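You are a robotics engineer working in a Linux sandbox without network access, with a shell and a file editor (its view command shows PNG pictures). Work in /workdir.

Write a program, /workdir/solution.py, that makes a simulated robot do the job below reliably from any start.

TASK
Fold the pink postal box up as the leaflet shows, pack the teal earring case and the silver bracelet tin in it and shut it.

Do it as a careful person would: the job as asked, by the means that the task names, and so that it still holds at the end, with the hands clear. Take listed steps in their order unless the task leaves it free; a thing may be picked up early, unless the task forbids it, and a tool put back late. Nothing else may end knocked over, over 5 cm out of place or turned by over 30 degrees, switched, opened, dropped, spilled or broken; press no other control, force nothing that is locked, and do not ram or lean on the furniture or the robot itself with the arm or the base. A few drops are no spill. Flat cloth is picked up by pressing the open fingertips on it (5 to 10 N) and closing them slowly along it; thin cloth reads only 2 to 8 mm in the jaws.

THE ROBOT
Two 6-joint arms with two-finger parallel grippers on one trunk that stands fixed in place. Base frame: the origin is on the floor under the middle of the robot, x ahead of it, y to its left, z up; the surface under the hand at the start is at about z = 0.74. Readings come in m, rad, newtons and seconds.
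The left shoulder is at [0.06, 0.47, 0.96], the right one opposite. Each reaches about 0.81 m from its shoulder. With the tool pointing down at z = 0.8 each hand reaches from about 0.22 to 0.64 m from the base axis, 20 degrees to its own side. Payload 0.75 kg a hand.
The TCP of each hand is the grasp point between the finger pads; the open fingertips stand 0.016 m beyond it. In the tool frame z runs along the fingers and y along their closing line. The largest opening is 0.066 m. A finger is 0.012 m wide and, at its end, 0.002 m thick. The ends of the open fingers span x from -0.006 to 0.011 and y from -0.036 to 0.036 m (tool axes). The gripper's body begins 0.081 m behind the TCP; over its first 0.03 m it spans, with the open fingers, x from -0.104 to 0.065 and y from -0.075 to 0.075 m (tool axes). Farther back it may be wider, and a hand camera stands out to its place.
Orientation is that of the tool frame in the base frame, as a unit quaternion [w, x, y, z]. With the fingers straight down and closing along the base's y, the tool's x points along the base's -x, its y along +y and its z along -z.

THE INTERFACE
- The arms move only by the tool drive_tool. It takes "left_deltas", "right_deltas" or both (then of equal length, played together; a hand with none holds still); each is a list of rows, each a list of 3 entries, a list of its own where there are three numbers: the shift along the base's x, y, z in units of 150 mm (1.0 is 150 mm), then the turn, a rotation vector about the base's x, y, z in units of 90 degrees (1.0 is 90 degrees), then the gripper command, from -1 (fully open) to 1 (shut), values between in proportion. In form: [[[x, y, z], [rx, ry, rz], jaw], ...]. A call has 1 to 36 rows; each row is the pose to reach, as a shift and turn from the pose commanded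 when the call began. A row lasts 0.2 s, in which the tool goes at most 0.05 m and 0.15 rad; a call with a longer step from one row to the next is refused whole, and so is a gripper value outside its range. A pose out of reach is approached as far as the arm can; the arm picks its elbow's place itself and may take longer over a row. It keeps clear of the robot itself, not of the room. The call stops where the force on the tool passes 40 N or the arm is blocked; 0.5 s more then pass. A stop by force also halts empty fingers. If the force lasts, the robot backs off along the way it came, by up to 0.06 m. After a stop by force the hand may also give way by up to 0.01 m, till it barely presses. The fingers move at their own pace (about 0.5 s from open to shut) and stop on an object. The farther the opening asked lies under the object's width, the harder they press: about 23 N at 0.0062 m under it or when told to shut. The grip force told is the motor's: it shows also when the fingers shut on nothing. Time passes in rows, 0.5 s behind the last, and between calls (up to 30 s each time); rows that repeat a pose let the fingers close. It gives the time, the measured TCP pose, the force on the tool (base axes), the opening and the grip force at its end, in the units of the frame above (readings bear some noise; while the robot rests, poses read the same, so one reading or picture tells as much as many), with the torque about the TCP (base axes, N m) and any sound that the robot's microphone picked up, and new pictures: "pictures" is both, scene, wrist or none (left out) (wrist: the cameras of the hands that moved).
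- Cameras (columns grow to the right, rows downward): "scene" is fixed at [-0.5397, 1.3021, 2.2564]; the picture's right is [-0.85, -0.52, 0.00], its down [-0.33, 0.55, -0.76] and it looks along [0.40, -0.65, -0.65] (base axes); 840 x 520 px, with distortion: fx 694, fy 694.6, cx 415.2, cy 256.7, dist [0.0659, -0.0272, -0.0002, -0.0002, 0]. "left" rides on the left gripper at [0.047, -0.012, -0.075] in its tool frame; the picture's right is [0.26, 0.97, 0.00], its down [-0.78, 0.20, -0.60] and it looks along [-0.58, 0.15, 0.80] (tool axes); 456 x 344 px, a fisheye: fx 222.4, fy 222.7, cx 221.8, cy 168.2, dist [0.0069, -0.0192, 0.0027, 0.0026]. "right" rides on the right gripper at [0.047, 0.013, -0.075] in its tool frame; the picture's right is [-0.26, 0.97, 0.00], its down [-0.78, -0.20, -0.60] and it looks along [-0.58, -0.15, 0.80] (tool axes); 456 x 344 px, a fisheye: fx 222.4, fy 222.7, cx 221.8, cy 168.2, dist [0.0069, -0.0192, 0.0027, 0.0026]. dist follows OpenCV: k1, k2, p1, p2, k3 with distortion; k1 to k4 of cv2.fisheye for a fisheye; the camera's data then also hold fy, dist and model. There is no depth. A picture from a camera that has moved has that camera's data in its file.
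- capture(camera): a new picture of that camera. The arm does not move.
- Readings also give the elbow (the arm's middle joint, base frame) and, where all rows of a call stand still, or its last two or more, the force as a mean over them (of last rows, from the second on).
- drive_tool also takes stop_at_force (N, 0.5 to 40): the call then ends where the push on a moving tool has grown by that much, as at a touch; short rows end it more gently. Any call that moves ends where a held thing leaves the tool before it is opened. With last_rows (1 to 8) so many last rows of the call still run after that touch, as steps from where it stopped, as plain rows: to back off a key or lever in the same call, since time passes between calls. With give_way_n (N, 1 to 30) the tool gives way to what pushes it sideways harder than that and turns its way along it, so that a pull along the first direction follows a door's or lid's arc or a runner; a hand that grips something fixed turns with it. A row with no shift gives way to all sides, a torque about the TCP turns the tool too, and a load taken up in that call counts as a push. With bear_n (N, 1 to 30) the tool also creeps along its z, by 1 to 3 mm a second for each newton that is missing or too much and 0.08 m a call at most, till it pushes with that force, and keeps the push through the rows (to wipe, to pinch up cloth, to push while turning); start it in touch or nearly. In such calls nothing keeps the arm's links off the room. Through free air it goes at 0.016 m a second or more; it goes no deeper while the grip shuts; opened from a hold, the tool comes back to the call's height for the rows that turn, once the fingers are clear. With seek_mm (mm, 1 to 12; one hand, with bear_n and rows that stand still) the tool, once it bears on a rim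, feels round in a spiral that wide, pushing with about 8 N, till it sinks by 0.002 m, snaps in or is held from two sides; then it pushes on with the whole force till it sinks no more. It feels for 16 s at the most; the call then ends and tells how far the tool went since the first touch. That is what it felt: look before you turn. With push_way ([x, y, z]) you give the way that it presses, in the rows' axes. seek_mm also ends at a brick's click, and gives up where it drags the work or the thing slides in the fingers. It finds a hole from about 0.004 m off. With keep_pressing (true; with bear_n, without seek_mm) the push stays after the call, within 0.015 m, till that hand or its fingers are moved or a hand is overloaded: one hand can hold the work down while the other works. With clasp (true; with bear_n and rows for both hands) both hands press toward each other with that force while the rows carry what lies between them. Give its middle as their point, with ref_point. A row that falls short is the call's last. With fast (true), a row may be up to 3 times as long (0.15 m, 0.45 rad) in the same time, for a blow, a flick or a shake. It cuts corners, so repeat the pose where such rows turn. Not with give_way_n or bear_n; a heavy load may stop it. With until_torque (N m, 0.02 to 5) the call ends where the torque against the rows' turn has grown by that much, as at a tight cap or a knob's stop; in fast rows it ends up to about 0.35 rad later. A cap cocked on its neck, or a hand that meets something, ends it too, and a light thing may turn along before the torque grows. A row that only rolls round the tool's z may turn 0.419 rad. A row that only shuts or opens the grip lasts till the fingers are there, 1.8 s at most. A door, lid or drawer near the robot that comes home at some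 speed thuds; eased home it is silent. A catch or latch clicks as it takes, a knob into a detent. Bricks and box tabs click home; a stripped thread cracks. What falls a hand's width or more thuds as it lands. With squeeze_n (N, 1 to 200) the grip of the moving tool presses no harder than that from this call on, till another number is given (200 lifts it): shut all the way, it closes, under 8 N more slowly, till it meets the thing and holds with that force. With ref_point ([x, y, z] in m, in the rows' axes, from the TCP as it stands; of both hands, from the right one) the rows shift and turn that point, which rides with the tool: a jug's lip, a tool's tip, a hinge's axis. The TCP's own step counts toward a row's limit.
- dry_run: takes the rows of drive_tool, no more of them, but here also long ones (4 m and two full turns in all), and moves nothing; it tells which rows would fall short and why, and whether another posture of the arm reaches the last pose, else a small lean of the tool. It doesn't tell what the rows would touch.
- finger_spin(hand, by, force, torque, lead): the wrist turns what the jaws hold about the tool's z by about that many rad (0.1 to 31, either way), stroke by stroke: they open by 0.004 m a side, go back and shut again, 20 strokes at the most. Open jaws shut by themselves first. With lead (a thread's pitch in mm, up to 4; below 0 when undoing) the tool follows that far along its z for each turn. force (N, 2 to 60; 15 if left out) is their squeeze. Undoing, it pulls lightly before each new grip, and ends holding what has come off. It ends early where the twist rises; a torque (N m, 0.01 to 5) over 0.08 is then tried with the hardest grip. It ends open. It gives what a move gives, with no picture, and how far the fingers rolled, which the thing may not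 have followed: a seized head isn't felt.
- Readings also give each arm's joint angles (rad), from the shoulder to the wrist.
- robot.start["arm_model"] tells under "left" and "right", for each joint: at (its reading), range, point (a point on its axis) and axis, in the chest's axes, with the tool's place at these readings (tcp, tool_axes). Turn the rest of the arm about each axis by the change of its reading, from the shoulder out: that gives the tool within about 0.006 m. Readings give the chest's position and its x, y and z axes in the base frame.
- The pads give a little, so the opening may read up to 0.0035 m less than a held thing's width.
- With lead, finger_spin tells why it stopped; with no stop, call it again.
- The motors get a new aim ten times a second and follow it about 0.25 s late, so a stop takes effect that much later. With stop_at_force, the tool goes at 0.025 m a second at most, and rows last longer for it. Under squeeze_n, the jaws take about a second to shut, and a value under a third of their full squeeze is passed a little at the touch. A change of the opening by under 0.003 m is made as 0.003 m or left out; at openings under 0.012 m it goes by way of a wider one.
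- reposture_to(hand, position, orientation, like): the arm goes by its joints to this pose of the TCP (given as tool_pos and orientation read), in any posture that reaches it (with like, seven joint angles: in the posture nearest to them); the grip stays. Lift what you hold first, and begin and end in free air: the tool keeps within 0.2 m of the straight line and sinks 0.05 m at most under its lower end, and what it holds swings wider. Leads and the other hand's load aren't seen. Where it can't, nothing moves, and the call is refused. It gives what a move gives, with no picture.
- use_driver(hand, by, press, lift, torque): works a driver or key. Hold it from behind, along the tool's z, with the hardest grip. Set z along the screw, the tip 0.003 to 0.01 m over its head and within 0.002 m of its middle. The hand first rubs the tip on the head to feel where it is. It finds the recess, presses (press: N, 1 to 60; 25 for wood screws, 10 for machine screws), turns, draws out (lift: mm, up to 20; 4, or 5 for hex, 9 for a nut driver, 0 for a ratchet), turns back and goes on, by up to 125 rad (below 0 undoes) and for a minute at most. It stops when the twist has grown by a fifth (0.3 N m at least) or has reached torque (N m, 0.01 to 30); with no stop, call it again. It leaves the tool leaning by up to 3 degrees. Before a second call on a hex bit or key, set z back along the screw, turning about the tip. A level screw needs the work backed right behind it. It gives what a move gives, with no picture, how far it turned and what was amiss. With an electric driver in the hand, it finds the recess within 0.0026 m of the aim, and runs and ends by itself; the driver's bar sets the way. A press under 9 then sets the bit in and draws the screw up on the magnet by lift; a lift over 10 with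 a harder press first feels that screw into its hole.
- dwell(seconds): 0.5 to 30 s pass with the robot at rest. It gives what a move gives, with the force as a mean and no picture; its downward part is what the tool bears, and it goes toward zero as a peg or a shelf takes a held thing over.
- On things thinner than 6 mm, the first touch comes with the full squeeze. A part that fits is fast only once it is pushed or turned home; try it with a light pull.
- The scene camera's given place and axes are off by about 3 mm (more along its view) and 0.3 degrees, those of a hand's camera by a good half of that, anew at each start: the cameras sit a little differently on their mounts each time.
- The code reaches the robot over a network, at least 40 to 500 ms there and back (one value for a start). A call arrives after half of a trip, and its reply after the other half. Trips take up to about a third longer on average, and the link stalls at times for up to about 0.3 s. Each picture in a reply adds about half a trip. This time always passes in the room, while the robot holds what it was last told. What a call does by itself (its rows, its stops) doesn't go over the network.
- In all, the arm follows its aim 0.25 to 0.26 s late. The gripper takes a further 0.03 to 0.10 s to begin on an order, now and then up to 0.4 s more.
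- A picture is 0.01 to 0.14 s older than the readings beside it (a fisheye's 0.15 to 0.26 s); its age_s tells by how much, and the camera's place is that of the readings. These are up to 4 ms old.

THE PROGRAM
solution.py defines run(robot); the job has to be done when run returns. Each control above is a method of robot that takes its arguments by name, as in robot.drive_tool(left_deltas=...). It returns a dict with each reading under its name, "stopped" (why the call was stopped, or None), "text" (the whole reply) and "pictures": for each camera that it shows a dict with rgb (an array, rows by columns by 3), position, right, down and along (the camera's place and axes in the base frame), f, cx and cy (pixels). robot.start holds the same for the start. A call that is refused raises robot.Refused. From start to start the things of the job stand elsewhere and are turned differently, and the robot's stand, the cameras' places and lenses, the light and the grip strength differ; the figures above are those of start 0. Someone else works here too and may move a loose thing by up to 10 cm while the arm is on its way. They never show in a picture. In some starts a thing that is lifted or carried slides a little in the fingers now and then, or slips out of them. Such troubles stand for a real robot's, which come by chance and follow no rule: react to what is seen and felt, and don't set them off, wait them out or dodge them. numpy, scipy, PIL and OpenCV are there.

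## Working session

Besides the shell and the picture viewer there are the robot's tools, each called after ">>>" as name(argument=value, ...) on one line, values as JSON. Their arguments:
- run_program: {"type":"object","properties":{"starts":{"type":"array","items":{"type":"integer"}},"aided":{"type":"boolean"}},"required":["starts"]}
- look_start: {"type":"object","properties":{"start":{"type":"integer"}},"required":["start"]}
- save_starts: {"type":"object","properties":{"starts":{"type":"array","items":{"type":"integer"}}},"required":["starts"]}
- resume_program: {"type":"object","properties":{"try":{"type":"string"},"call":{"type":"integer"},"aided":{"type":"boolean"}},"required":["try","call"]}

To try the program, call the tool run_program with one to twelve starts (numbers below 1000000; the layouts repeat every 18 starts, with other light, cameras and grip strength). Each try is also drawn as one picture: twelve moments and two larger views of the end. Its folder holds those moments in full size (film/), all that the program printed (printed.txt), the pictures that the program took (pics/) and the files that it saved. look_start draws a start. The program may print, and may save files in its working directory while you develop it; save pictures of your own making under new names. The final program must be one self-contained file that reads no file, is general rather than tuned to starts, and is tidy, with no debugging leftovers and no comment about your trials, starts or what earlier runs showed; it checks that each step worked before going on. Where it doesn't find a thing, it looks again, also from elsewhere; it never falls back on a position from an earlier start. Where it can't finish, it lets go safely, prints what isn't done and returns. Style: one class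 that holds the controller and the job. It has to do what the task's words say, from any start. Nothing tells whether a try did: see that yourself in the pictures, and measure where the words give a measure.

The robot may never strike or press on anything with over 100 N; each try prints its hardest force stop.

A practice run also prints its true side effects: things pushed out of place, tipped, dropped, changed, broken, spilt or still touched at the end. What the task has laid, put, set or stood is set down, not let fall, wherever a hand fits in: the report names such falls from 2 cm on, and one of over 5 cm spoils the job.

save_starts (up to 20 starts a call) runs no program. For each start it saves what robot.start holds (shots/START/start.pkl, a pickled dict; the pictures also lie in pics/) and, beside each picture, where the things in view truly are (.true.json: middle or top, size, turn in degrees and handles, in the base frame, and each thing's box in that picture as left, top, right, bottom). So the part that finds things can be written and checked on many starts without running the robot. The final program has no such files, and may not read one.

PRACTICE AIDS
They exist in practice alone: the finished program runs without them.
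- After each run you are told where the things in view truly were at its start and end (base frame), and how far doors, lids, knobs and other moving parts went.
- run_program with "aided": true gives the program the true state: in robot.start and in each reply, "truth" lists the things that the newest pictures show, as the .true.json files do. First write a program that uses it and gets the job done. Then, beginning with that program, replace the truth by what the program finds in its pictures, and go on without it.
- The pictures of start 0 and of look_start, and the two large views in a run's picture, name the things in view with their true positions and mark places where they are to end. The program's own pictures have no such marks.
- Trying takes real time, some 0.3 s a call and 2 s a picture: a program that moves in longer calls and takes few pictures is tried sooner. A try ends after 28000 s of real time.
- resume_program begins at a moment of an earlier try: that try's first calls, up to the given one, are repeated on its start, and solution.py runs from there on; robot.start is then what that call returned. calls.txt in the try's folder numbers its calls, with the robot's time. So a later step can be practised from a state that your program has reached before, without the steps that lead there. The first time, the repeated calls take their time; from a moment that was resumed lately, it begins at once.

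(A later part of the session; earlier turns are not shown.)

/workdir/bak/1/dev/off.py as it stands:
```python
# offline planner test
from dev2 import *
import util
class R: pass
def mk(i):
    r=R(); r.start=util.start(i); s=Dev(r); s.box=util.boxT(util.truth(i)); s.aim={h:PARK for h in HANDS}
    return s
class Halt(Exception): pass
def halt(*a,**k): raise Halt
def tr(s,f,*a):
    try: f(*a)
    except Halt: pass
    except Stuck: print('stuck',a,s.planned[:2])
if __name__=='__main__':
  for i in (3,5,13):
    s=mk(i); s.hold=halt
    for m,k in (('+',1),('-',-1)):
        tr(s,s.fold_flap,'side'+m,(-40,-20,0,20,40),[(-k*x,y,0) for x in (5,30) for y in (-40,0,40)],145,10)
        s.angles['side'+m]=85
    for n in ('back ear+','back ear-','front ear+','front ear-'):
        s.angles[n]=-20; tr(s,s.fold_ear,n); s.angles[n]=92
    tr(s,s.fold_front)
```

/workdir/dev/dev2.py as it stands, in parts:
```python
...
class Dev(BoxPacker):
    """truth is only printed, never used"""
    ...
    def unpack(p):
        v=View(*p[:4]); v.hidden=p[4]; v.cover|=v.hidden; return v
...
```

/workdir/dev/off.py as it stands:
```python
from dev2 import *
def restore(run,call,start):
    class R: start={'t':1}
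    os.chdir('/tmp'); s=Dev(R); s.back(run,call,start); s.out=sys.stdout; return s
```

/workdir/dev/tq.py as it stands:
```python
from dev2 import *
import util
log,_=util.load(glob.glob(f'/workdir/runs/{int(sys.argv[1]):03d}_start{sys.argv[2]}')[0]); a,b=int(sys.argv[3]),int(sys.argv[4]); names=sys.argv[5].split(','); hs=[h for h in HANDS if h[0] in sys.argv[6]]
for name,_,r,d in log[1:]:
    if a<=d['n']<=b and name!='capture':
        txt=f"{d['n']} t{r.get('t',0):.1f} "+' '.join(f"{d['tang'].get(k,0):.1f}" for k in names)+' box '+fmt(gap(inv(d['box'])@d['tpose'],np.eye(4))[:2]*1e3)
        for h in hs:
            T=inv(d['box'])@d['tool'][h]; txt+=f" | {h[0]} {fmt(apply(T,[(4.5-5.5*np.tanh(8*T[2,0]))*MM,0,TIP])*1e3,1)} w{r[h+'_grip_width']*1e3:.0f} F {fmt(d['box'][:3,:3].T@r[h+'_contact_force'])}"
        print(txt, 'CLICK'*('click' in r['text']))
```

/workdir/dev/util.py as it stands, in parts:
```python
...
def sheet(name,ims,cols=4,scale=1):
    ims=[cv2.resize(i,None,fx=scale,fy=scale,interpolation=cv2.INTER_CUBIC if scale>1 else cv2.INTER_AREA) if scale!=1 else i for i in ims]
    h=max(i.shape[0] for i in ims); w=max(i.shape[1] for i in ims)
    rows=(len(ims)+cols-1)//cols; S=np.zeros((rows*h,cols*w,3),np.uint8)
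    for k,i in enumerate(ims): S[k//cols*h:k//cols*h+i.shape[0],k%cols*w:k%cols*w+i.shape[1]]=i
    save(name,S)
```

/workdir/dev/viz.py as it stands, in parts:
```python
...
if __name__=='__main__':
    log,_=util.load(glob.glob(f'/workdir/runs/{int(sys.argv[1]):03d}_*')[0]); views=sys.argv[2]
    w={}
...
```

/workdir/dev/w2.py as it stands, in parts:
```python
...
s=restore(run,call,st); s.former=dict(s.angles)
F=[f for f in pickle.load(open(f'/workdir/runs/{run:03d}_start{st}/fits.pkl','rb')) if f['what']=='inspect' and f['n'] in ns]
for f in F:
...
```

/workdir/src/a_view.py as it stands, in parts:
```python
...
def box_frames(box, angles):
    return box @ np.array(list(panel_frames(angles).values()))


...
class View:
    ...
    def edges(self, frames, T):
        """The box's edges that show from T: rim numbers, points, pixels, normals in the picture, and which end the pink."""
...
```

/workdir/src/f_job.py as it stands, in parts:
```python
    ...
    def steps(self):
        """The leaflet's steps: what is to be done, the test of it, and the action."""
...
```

```bash
cd /workdir/dev; cat > fv.py <<'E'
# fv.py run,start,call ... : pictures of fits with the model's edges (green: found, red: not)
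from off import *
import util
def load(run,st): return pickle.load(open(f'/workdir/runs/{run:03d}_start{st}/fits.pkl','rb'))
def draw(v,box,angles,T,label,k=1.4):
    im=v.pic['rgb'].copy(); im[v.cover>0]=(im[v.cover>0]*.6+[0,0,50]).astype(np.uint8); im=cv2.resize(im,None,fx=k,fy=k,interpolation=cv2.INTER_CUBIC)
    i,P,uv,nrm,ends=v.edges(box_frames(box,angles),T)
    if len(uv):
        off,st=v.steps(uv,nrm,ends,2); hit=st[:,np.abs(off)<=1.5].max(1)>.35
        for u,hh,e in zip(uv,hit,ends): cv2.circle(im,tuple(np.int32(((u+.5)*k-.5)*8).tolist()),12 if e else 6,(0,255,0) if hh else (255,0,0) if e else (0,0,255),-1,cv2.LINE_AA,3)
    cv2.putText(im,label,(4,16),0,.55,(255,255,0),1,cv2.LINE_AA); return im
if __name__=='__main__':
    ims=[]
    for a in sys.argv[1:]:
        run,st,n=map(int,a.split(','))
        for f in load(run,st):
            if f['n']==n and f['what'] in('look','inspect'):
                for v,T in zip(f['views'],f['fit']['cameras']): ims.append(draw(Dev.unpack(v),f['fit']['box'],f['fit']['angles'],T,f"{st} #{n} {f['fit']['share']:.2f}"))
    util.sheet('viz',ims,cols=2 if len(ims)<5 else 3,scale=1 if len(ims)<5 else .8)
E
python3 fv.py 85,20,27 85,20,257 85,20,344 85,21,423 85,23,90 85,23,187 85,24,290 85,24,334 85,31,115
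```

```text
(no output)
```

View /workdir/pics/viz.png

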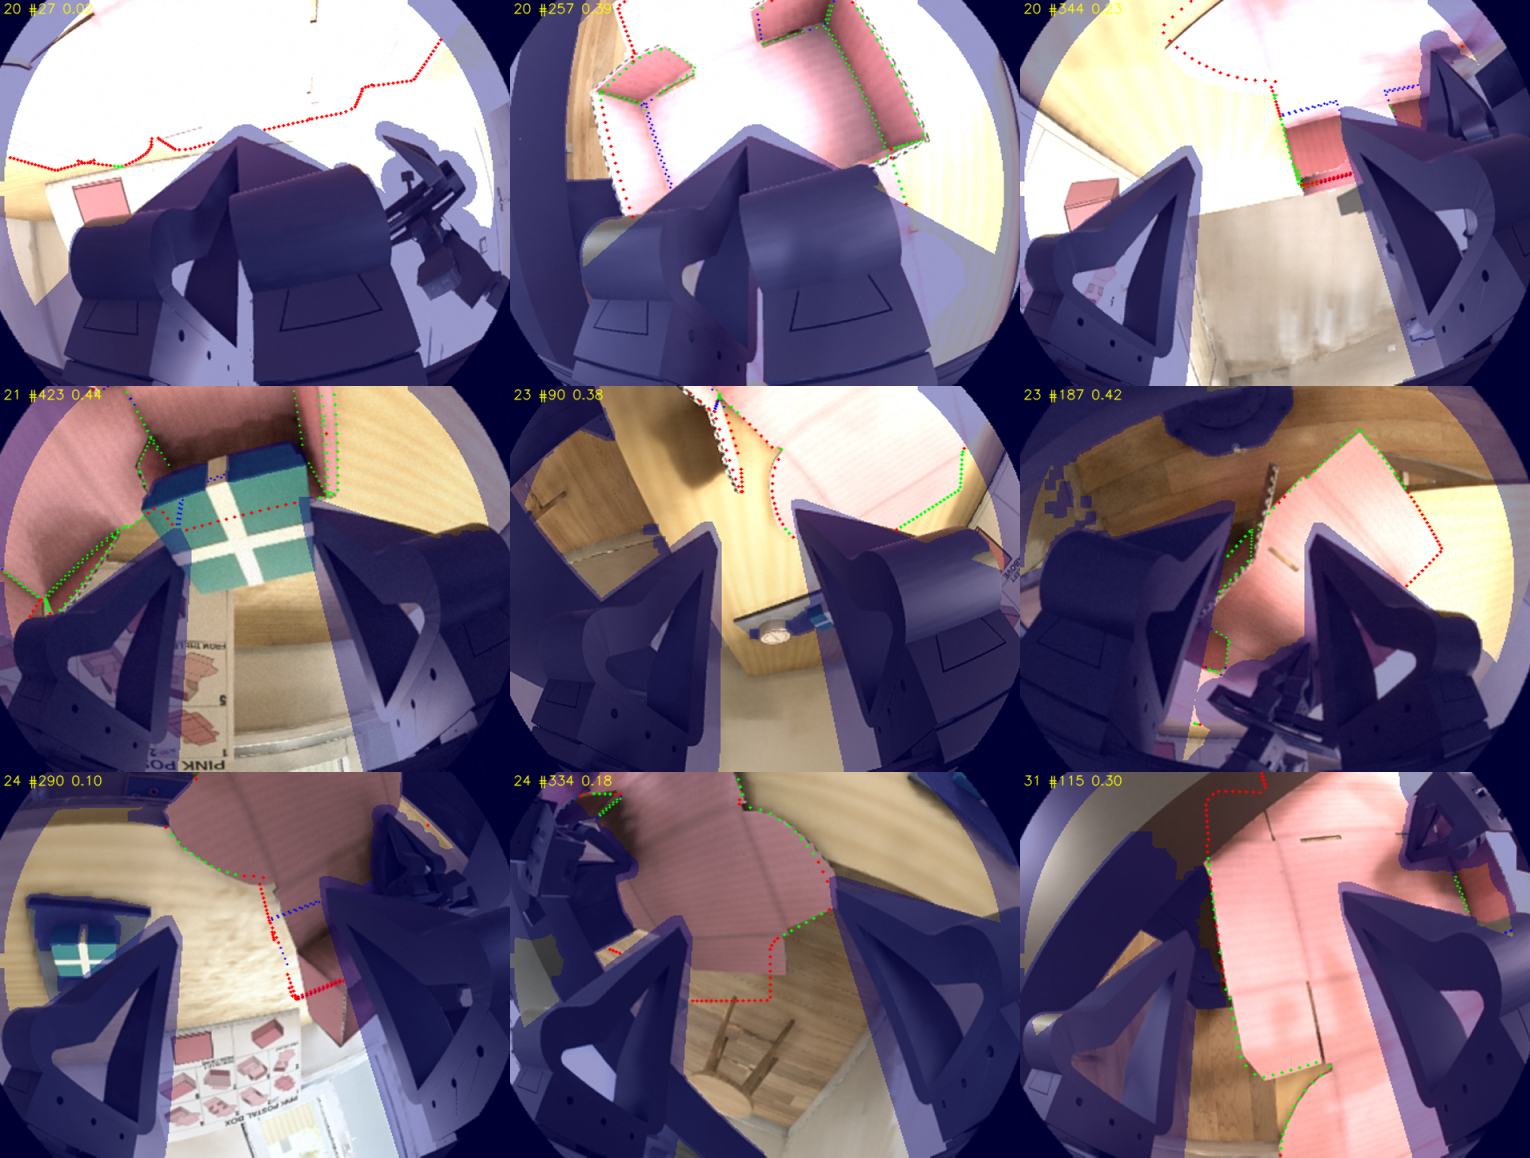

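```bash
cd /workdir; f() { grep -v "sight\|^wary\|^edge\|^lack" runs/085_start$1/detail.txt | sed 's/top=90(8.)! inner=\(89\|90\)(9.)!//' | cut -c1-165; }; f 31 | sed -n '1,/turning an ear/p' ; echo ...; f 31 | sed -n '/packing the earring/,$p'
```

```text
calib #6 rms 0.45 box 1,2,0,0.5 l -0.3,-0.1,0.6,1.2,-1.2,-2.6 r -0.2,-0.3,-0.0,0.1,0.2,-0.3
pad 0.625,-0.130 0.52 leaflet 0.571,0.238,-54 0.65
still [[-0.142 -0.401]] lllllllrrrrrr
calib #23 rms 0.68 box 1,-1,0,-0.0 l -0.1,-0.2,0.6,1.4,-1.2,-3.0 r -0.3,-0.1,0.4,0.4,0.2,-0.3
pad 0.620,-0.130 0.52 leaflet 0.564,0.238,-57 0.65
== raising a side #23 t=103 real=125
plan left 2.9 at 0.32,0.14,229
  stroke 0,17,0,1 hold 55,39 z -0.4,-0.1,-0.9
  look #24 r sh 0.78 n 63 err 3,1,1,0.5 
  look #27 l sh 0.77 n 71 err 1,-2,0,-0.1 
  look #34 l sh 0.93 n 101 err 2,-1,0,-0.0 s-=33(33)
reached #37 145 0
reached #38 149 6
reached #39 154 8
  inspect #45  sh 0.81 n 395 err 0,-1,0,-0.2 s-=89(89) eF-=-29(-27) eB-=-27(-27)
== raising a side #45 t=168 real=157
plan right 8.8 at 0.31,0.14,230
  stroke 40,17,45,-1 hold -32,-44 z 0.2,-0.1,-1.0
  look #47 l sh 0.69 n 48 err 0,-2,1,-0.2 
  look #52 r sh 0.46 n 48 err 2,-1,-0,-0.3 
  look #58 r sh 0.82 n 67 err 7,1,1,-0.4 s+=16(11)!
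   >> 61 stopped in row 5 (left hand): the force on the tool passed its limit at 40 N (the readings are from after the stop); the commanded pose is now the mea
RECOVER 61 None []
  inspect #71  sh 0.69 n 266 err 1,0,0,-0.4 s+=16(18) eF+=2(-1) eB+=-1(0)
== raising a side #71 t=239 real=203
slide #71 left 0.0 by -0.02,-0.03,-12
  look #73 l sh 0.86 n 85 err 1,0,0,-0.0 
  inspect #83  sh 0.78 n 336 err 1,1,0,-0.1 
plan right 7.7 at 0.32,0.13,229
  stroke 40,17,45,1 hold -34,-42 z 0.1,-0.2,-1.0
  look #84 l sh 0.78 n 52 err -0,-0,0,-0.0 
  look #87 r sh 0.69 n 75 err -0,-1,0,-0.0 
   >> 90 stopped in row 6 (right hand): the force on the tool passed its limit at 40 N (the readings are from after the stop); the commanded pose is now the me
RECOVER 90 None []
  inspect #99  sh 0.68 n 230 err 1,0,0,-0.5 s+=14(18)! eF+=4(-1)! eB+=1(0)
== raising a side #99 t=327 real=273
slide #99 left 0.0 by -0.04,-0.03,0
  look #101 l sh 0.72 n 70 err -3,0,-0,-1.1 
  inspect #109  sh 0.83 n 323 err -1,0,0,-0.3 eF+=4(-1)!
plan right 6.1 at 0.29,0.12,233
  stroke 40,10,45,-1 hold -26,-28 z 0.2,-0.1,-1.0
  look #110 l sh 0.60 n 64 err 1,0,1,-1.0 
  look #115 r sh 0.30 n 31 err 3,2,0,-0.9 
RECOVER 115 None []
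  inspect #124  sh 0.85 n 375 err 0,-1,0,-0.2 eF+=4(-1)!
== raising a side #124 t=414 real=317
slide #124 left 0.0 by 0.08,-0.00,-72
  look #126 l sh 0.81 n 69 err -2,-1,-0,-0.9 
  inspect #134  sh 0.67 n 247 err -2,1,0,0.0 front=9(0)! top=-11(-0)! inner=-11(0)! eF+=4(-1)!
plan left 3.0 at 0.37,0.12,160
  stroke -40,10,-45,1 hold -29,-8 z 0.1,-0.6,-0.8
  look #135 r sh 0.60 n 66 err -0,4,0,0.4 
  look #138 l sh 0.71 n 66 err -1,-0,0,-0.4 
reached #141 149 0
reached #142 150 3
reached #143 151 5
reached #144 151 6
  inspect #151  sh 0.79 n 450 err -1,0,0,-0.2 front=8(0)! top=-9(-0)! inner=-9(0)! s+=88(89) eF+=-15(-15) eB+=-19(-20)
== turning an ear in #151 t=512 real=397
...
== packing the earring case #475 t=1382 real=880
  locate #477 case 0.63 at 0.660,-0.146 err -3,-0,1
  locate #477  tin 0.65 at 0.578,-0.108 err -3,-0,25
slide #477 left 0.1 by 0.12,-0.06,-72
  look #480 l sh 0.86 n 86 err 1,-0,0,-0.3 
  inspect #489  sh 0.83 n 632 err -0,1,0,-0.2  lid=3(-0) flap=55(58)
plan right 0.9 at 0.45,-0.00,133
pack #489 right -50 -40 -7 1.0451464181668064
  locate #491 case 0.53 at 0.663,-0.147 err 0,-1,1
  look #497 r sh 0.95 n 156 err -0,-2,1,0.1 
  locate #503 case 0.34 at 0.402,0.048 err -20,26,-3
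  inspect #507  sh 0.83 n 683 err 0,1,0,-0.1  lid=3(-0) flap=55(58)
== packing the earring case #507 t=1475 real=919
  locate #508 case 0.65 at 0.423,0.021 err 1,-1,1
  locate #508  tin 0.41 at 0.580,-0.110 err -1,-2,25
slide #508 left 1.4 by -0.00,-0.03,-36
  look #510 l sh 0.87 n 71 err -1,1,-0,-0.3 
  inspect #519  sh 0.82 n 456 err -3,1,0,0.1  lid=3(-0) flap=55(58)
plan right 0.0 at 0.46,-0.04,98
pack #519 right -20 -20 0 3.446921370261337
  locate #520 case 0.71 at 0.449,-0.001 err 0,-2,0
RECOVER 520 None []
  inspect #527  sh 0.82 n 762 err -2,2,0,-0.1  lid=3(-0)
== packing the earring case #527 t=1532 real=943
  locate #529 case 0.65 at 0.447,0.001 err -2,0,0
  locate #529  tin 0.47 at 0.578,-0.109 err -3,-1,25
plan right 0.0 at 0.45,-0.03,97
pack #529 right 20 20 0 1.0992740277769437
  locate #531 case 0.72 at 0.447,-0.001 err -2,-2,0
  look #537 r sh 0.80 n 205 err -2,1,1,0.3 
  locate #543 case 0.70 at 0.451,0.005 err -2,-1,0
  inspect #548  sh 0.82 n 573 err -3,1,0,-0.4  lid=3(-0)
== packing the bracelet tin #548 t=1585 real=965
  locate #550  tin 0.69 at 0.579,-0.109 err -3,-1,25
plan right 0.8 at 0.46,-0.03,96
pack #550 right -20 -20 0 0.030624334363917323
  locate #552  tin 0.73 at 0.581,-0.111 err -1,-3,25
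  look #560 r sh 0.47 n 98 err -1,-1,1,-0.3 
  locate #566  tin 0.61 at 0.466,-0.063 err 2,2,35
  inspect #570  sh 0.76 n 554 err -1,0,0,-0.5 
== shutting the lid #570 t=1639 real=989
slide #570 left 1.5 by -0.00,0.03,60
  look #572 l sh 0.88 n 106 err -0,2,0,-0.4 
  inspect #582  sh 0.78 n 555 err 1,2,0,0.2 top=90(80)! inner=90(100)!
plan right 0.2 at 0.45,-0.00,153
shut #582 right [15.  0. 15. -1.] [15.  0.  0.  1.]
  look #583 l sh 0.74 n 203 err -1,2,-0,-0.2 
  inspect #600  sh 0.77 n 171 err -1,-2,0,-0.8  back=50(55)! lid=-19(-24)! flap=60(76)! eB+=84(88) eB-=85(88)
   >> 611 right hand out of reach, approached as far as the arm can: row 1 (row 1: joint 2 at its end (1 is at the shoulder); short by 0.008 m and 0.087 rad)
RECOVER 611 None []
  inspect #619  sh 0.74 n 593 err 1,1,0,-0.0  eB+=85(88)
== shutting the lid #619 t=1748 real=1053
slide #619 left 0.0 by 0.02,-0.21,12
  look #621 l sh 0.88 n 53 err -2,0,0,-0.1 
  inspect #629  sh 0.87 n 720 err 2,2,0,-0.0 
plan right 0.1 at 0.45,0.02,192
shut #629 right [ 0.  0.  0. -1.] [  0.   0. -15.   1.]
  look #630 l sh 0.69 n 237 err 0,1,1,-0.3 
  inspect #645  sh 0.90 n 260 err 2,-0,0,0.0  back=20(31)! lid=-16(-32)! flap=72(48)!
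   >> 646 left hand out of reach, approached as far as the arm can: row 8 (row 8: the arm would meet the other arm; short by 0.004 m and 0.017 rad)
RECOVER 646 None []
RECOVER 647 None []
RECOVER 648 None []
RECOVER 649 None []
END 652 t 1835.4 real 1094
```

View /workdir/runs/085_start31/film.png

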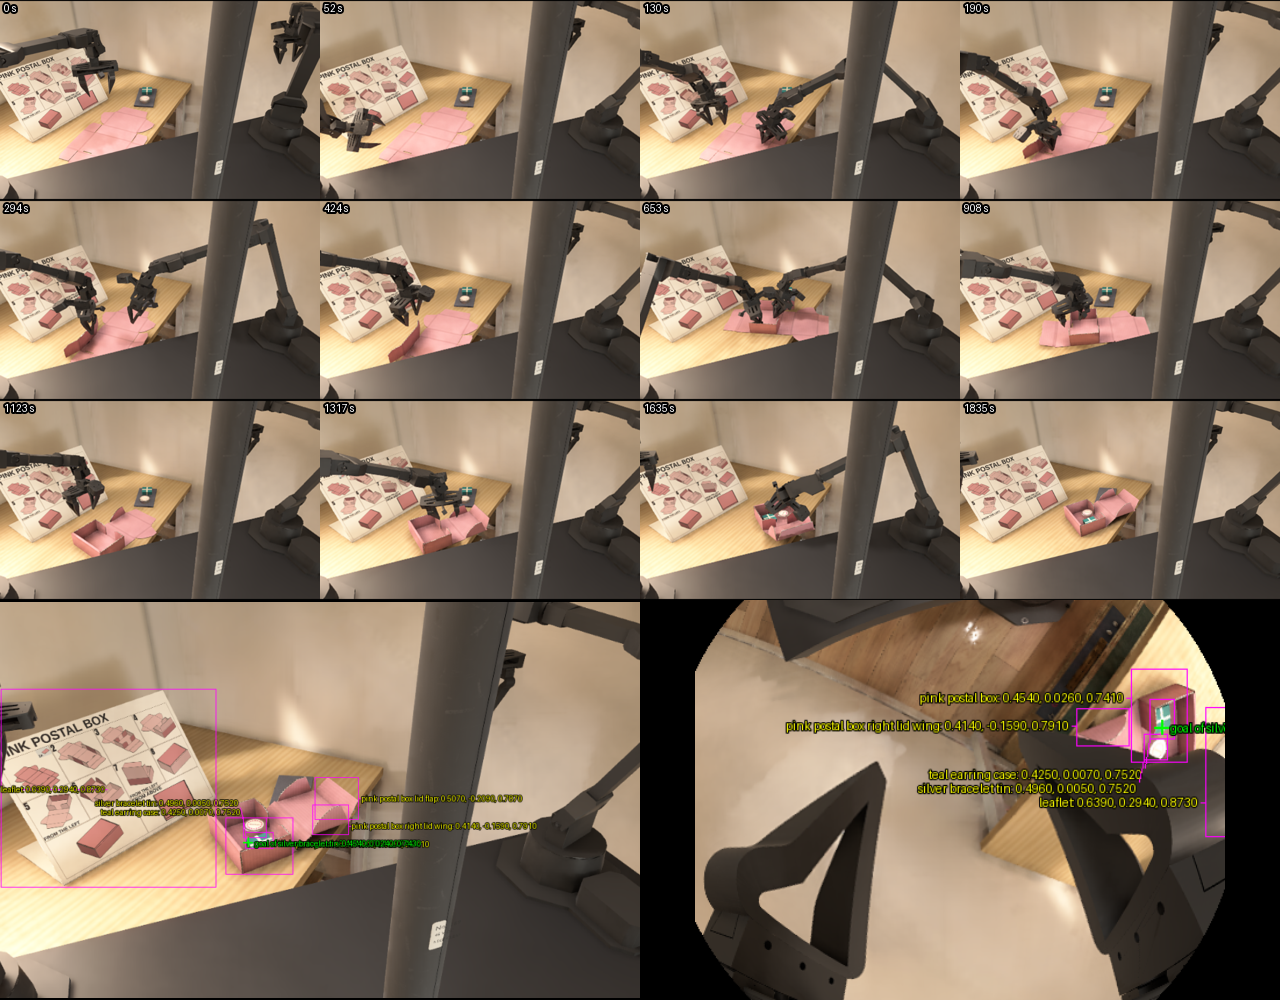

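```bash
cd /workdir/dev; python3 tq.py 85 31 583 600 back,lid,flap,wing+,wing- lr | cut -c1-170; echo; python3 tq.py 85 31 630 646 back,lid,flap,wing+,wing- lr | cut -c1-170; grep "^lack" ../runs/085_start31/detail.txt | tr '\n' ' '
```

```text
583 t1681.8 25.1 -0.5 57.5 96.1 94.3 box -1,-2 | l 14.1,-108.3,113.6 w66 F 2,-0,0 | r -19.6,148.8,129.7 w66 F 2,2,-0 
584 t1683.9 25.1 -0.5 57.5 96.1 94.3 box 1,-2 | l 15.1,-64.6,53.9 w0 F 7,-0,0 | r -18.6,148.3,130.3 w66 F 2,1,-1 
585 t1685.0 25.1 -0.5 57.5 96.1 94.3 box 1,-2 | l 13.6,-68.1,50.4 w0 F -7,-0,-2 | r -18.7,148.3,130.4 w66 F 2,1,-0 
586 t1686.2 25.1 -0.5 57.5 96.1 94.3 box 1,-2 | l 15.7,-65.5,50.6 w0 F -3,1,-1 | r -18.6,148.2,130.5 w66 F 2,2,-0 
587 t1690.8 12.9 -3.7 52.3 96.1 94.3 box 1,-0 | l 15.7,-65.5,50.8 w0 F -4,0,-2 | r -17.7,231.7,27.8 w20 F -0,-0,2 
588 t1693.3 36.7 -1.1 29.6 96.1 94.3 box 3,-4 | l 14.2,-65.0,50.6 w0 F -4,-1,-0 | r -18.2,167.3,91.1 w20 F 1,4,-5 
589 t1695.1 50.4 -2.9 40.4 96.1 94.3 box 5,-13 | l 11.5,-75.6,50.3 w0 F -3,-4,-1 | r -19.7,131.3,91.3 w31 F 0,8,0 
590 t1696.8 58.5 -11.1 69.7 96.1 94.3 box 7,-17 | l 10.2,-80.1,50.1 w0 F -3,-5,-0 | r -19.8,101.5,87.9 w46 F 2,8,1 
591 t1698.5 68.8 -17.3 83.3 96.1 94.3 box 8,-24 | l 7.8,-90.7,49.9 w0 F -3,-8,0 | r -30.4,64.7,87.8 w57 F -1,11,5 
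592 t1699.9 82.1 -41.7 89.5 96.1 94.3 box 13,-29 | l 5.9,-98.2,49.7 w0 F -2,-8,1 | r -37.5,52.5,79.4 w60 F -2,9,6 
593 t1701.3 89.6 -46.7 93.5 96.1 94.3 box 14,-29 | l 6.0,-97.6,49.9 w0 F -2,-8,0 | r -34.7,46.8,78.3 w60 F -4,4,4 
594 t1702.4 90.3 -50.7 99.2 96.1 94.3 box 15,-30 | l 6.4,-97.4,49.6 w0 F -2,-6,-1 | r -35.1,45.4,73.5 w58 F -2,4,2 
595 t1703.6 90.4 -53.3 104.2 96.1 94.2 box 17,-30 | l 6.9,-97.4,48.9 w0 F -1,-9,-0 | r -37.5,45.4,69.0 w58 F -1,11,6 
596 t1704.7 90.5 -53.3 102.8 96.1 94.2 box 18,-30 | l 7.2,-97.7,48.4 w0 F 0,-10,-1 | r -38.0,42.7,71.3 w58 F -4,7,7 
597 t1707.3 90.4 -54.0 102.7 96.1 94.2 box 18,-30 | l 12.4,-96.9,50.1 w0 F 0,-3,-1 | r -37.8,41.8,71.4 w58 F -5,4,6 
598 t1709.3 55.3 -24.8 76.4 96.1 94.2 box 53,-87 | l 14.4,-150.6,130.5 w0 F 1,-1,-4 | r -19.8,36.7,71.5 w57 F -0,1,2 
599 t1712.3 54.9 -24.5 76.5 96.1 94.2 box 53,-87 | l 87.2,-82.5,141.5 w66 F -5,1,-1 | r -19.4,36.8,71.0 w57 F -1,0,3 

630 t1789.2 40.2 -27.1 60.9 96.0 94.2 box -2,-2 | l 0.5,-108.0,110.3 w66 F -1,0,-1 | r 27.8,105.0,163.4 w66 F 3,1,-0 
631 t1791.3 40.2 -27.1 60.9 96.0 94.2 box -0,-1 | l 1.4,-66.8,51.3 w0 F 2,-2,1 | r 29.1,106.1,163.0 w66 F 2,2,-1 
632 t1795.9 40.2 -34.9 30.6 96.0 94.2 box -1,3 | l 1.0,-66.7,51.5 w0 F 1,-1,1 | r -1.6,228.3,26.9 w20 F -2,0,0 
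633 t1798.3 30.9 -31.8 47.7 96.0 94.2 box -1,5 | l 0.7,-61.5,51.8 w0 F 1,-0,1 | r 0.7,166.2,87.9 w20 F -1,-0,-5 
634 t1800.0 30.9 -31.8 47.7 96.0 94.2 box -1,5 | l 0.6,-61.5,51.9 w0 F 2,-1,1 | r 1.8,125.0,92.8 w30 F 5,1,-0 
635 t1801.6 30.9 -31.8 47.7 96.0 94.2 box -1,5 | l 0.5,-61.5,52.1 w0 F 2,-1,0 | r 2.8,95.8,91.3 w45 F 6,1,1 
636 t1803.2 30.9 -31.8 47.7 96.0 94.2 box -1,5 | l 0.5,-61.4,52.2 w0 F 2,-1,1 | r 7.7,58.7,81.4 w55 F 5,3,1 
637 t1804.3 30.9 -31.8 47.7 96.0 94.2 box -1,5 | l 0.4,-61.4,52.2 w0 F 2,-1,1 | r 7.7,50.9,74.7 w59 F 2,1,1 
638 t1805.7 30.9 -31.8 47.7 96.0 94.2 box -1,5 | l 0.3,-61.4,52.2 w0 F 1,-1,1 | r 6.7,49.6,69.2 w59 F -7,-2,-4 
639 t1806.8 30.9 -31.8 47.7 96.0 94.2 box -1,5 | l 0.1,-61.7,52.3 w0 F 1,-1,1 | r 7.6,45.7,69.9 w59 F -3,-1,-2 
640 t1808.0 30.9 -31.8 47.7 96.0 94.2 box -1,5 | l 0.1,-61.7,52.3 w0 F 2,0,0 | r 6.7,46.5,68.6 w56 F -5,-1,-3 
641 t1809.2 30.9 -31.8 47.7 96.0 94.2 box -1,5 | l 0.0,-61.7,52.3 w0 F 1,-0,-0 | r 5.8,44.2,71.0 w56 F -2,-2,-1 
642 t1811.9 30.9 -31.8 47.7 96.0 94.2 box -1,5 | l 0.3,-82.3,50.1 w0 F -6,6,-5 | r 5.8,44.1,71.2 w56 F -3,-2,-1 
643 t1813.9 30.9 -31.8 47.7 96.0 94.2 box -1,5 | l -0.5,-151.7,133.2 w0 F 0,-2,-4 | r 5.8,44.1,71.3 w56 F -2,-1,-0 
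644 t1818.1 30.9 -31.8 47.7 96.0 94.2 box -1,5 | l 98.9,-14.3,171.3 w66 F 1,-4,-1 | r 5.6,43.8,71.6 w56 F -2,-0,-1 
646 t1822.2 30.9 -31.8 47.7 96.0 94.2 box -2,0 | l 60.0,116.4,124.0 w0 F 7,-19,7 | r -10.9,66.2,70.3 w56 F -4,7,-5 
lack #589 [-3.  0.] lack #590 [-2.  1.] lack #591 [-1. -5.] lack #592 [-1. -2.] lack #593 [ 1. -3.] lack #594 [-0. -1.] lack #595 [-3.  1.] lack #596 [ 0. -1.] lack #634 [ 4. -1.] lack #635 [ 4. -2.] lack #636 [5. 2.] lack #637 [1. 2.] lack #638 [-1.  6.] lack #639 [-0.  3.] lack #640 [-3.  2.] lack #641 [-1. -1.] 
```

```bash
cd /workdir/dev; sed -i "s|glob.glob(f'/workdir/runs/{int(sys.argv\[1\]):03d}_\*')\[0\]|glob.glob('/workdir/runs/%03d_start%s'%(int(sys.argv[1].split(',')[0]),(sys.argv[1]+',*').split(',')[1]))[0]|" viz.py; python3 viz.py 85,31 xz 586 587 588 589 0,150,70,1.1
```

```text
(no output)
```

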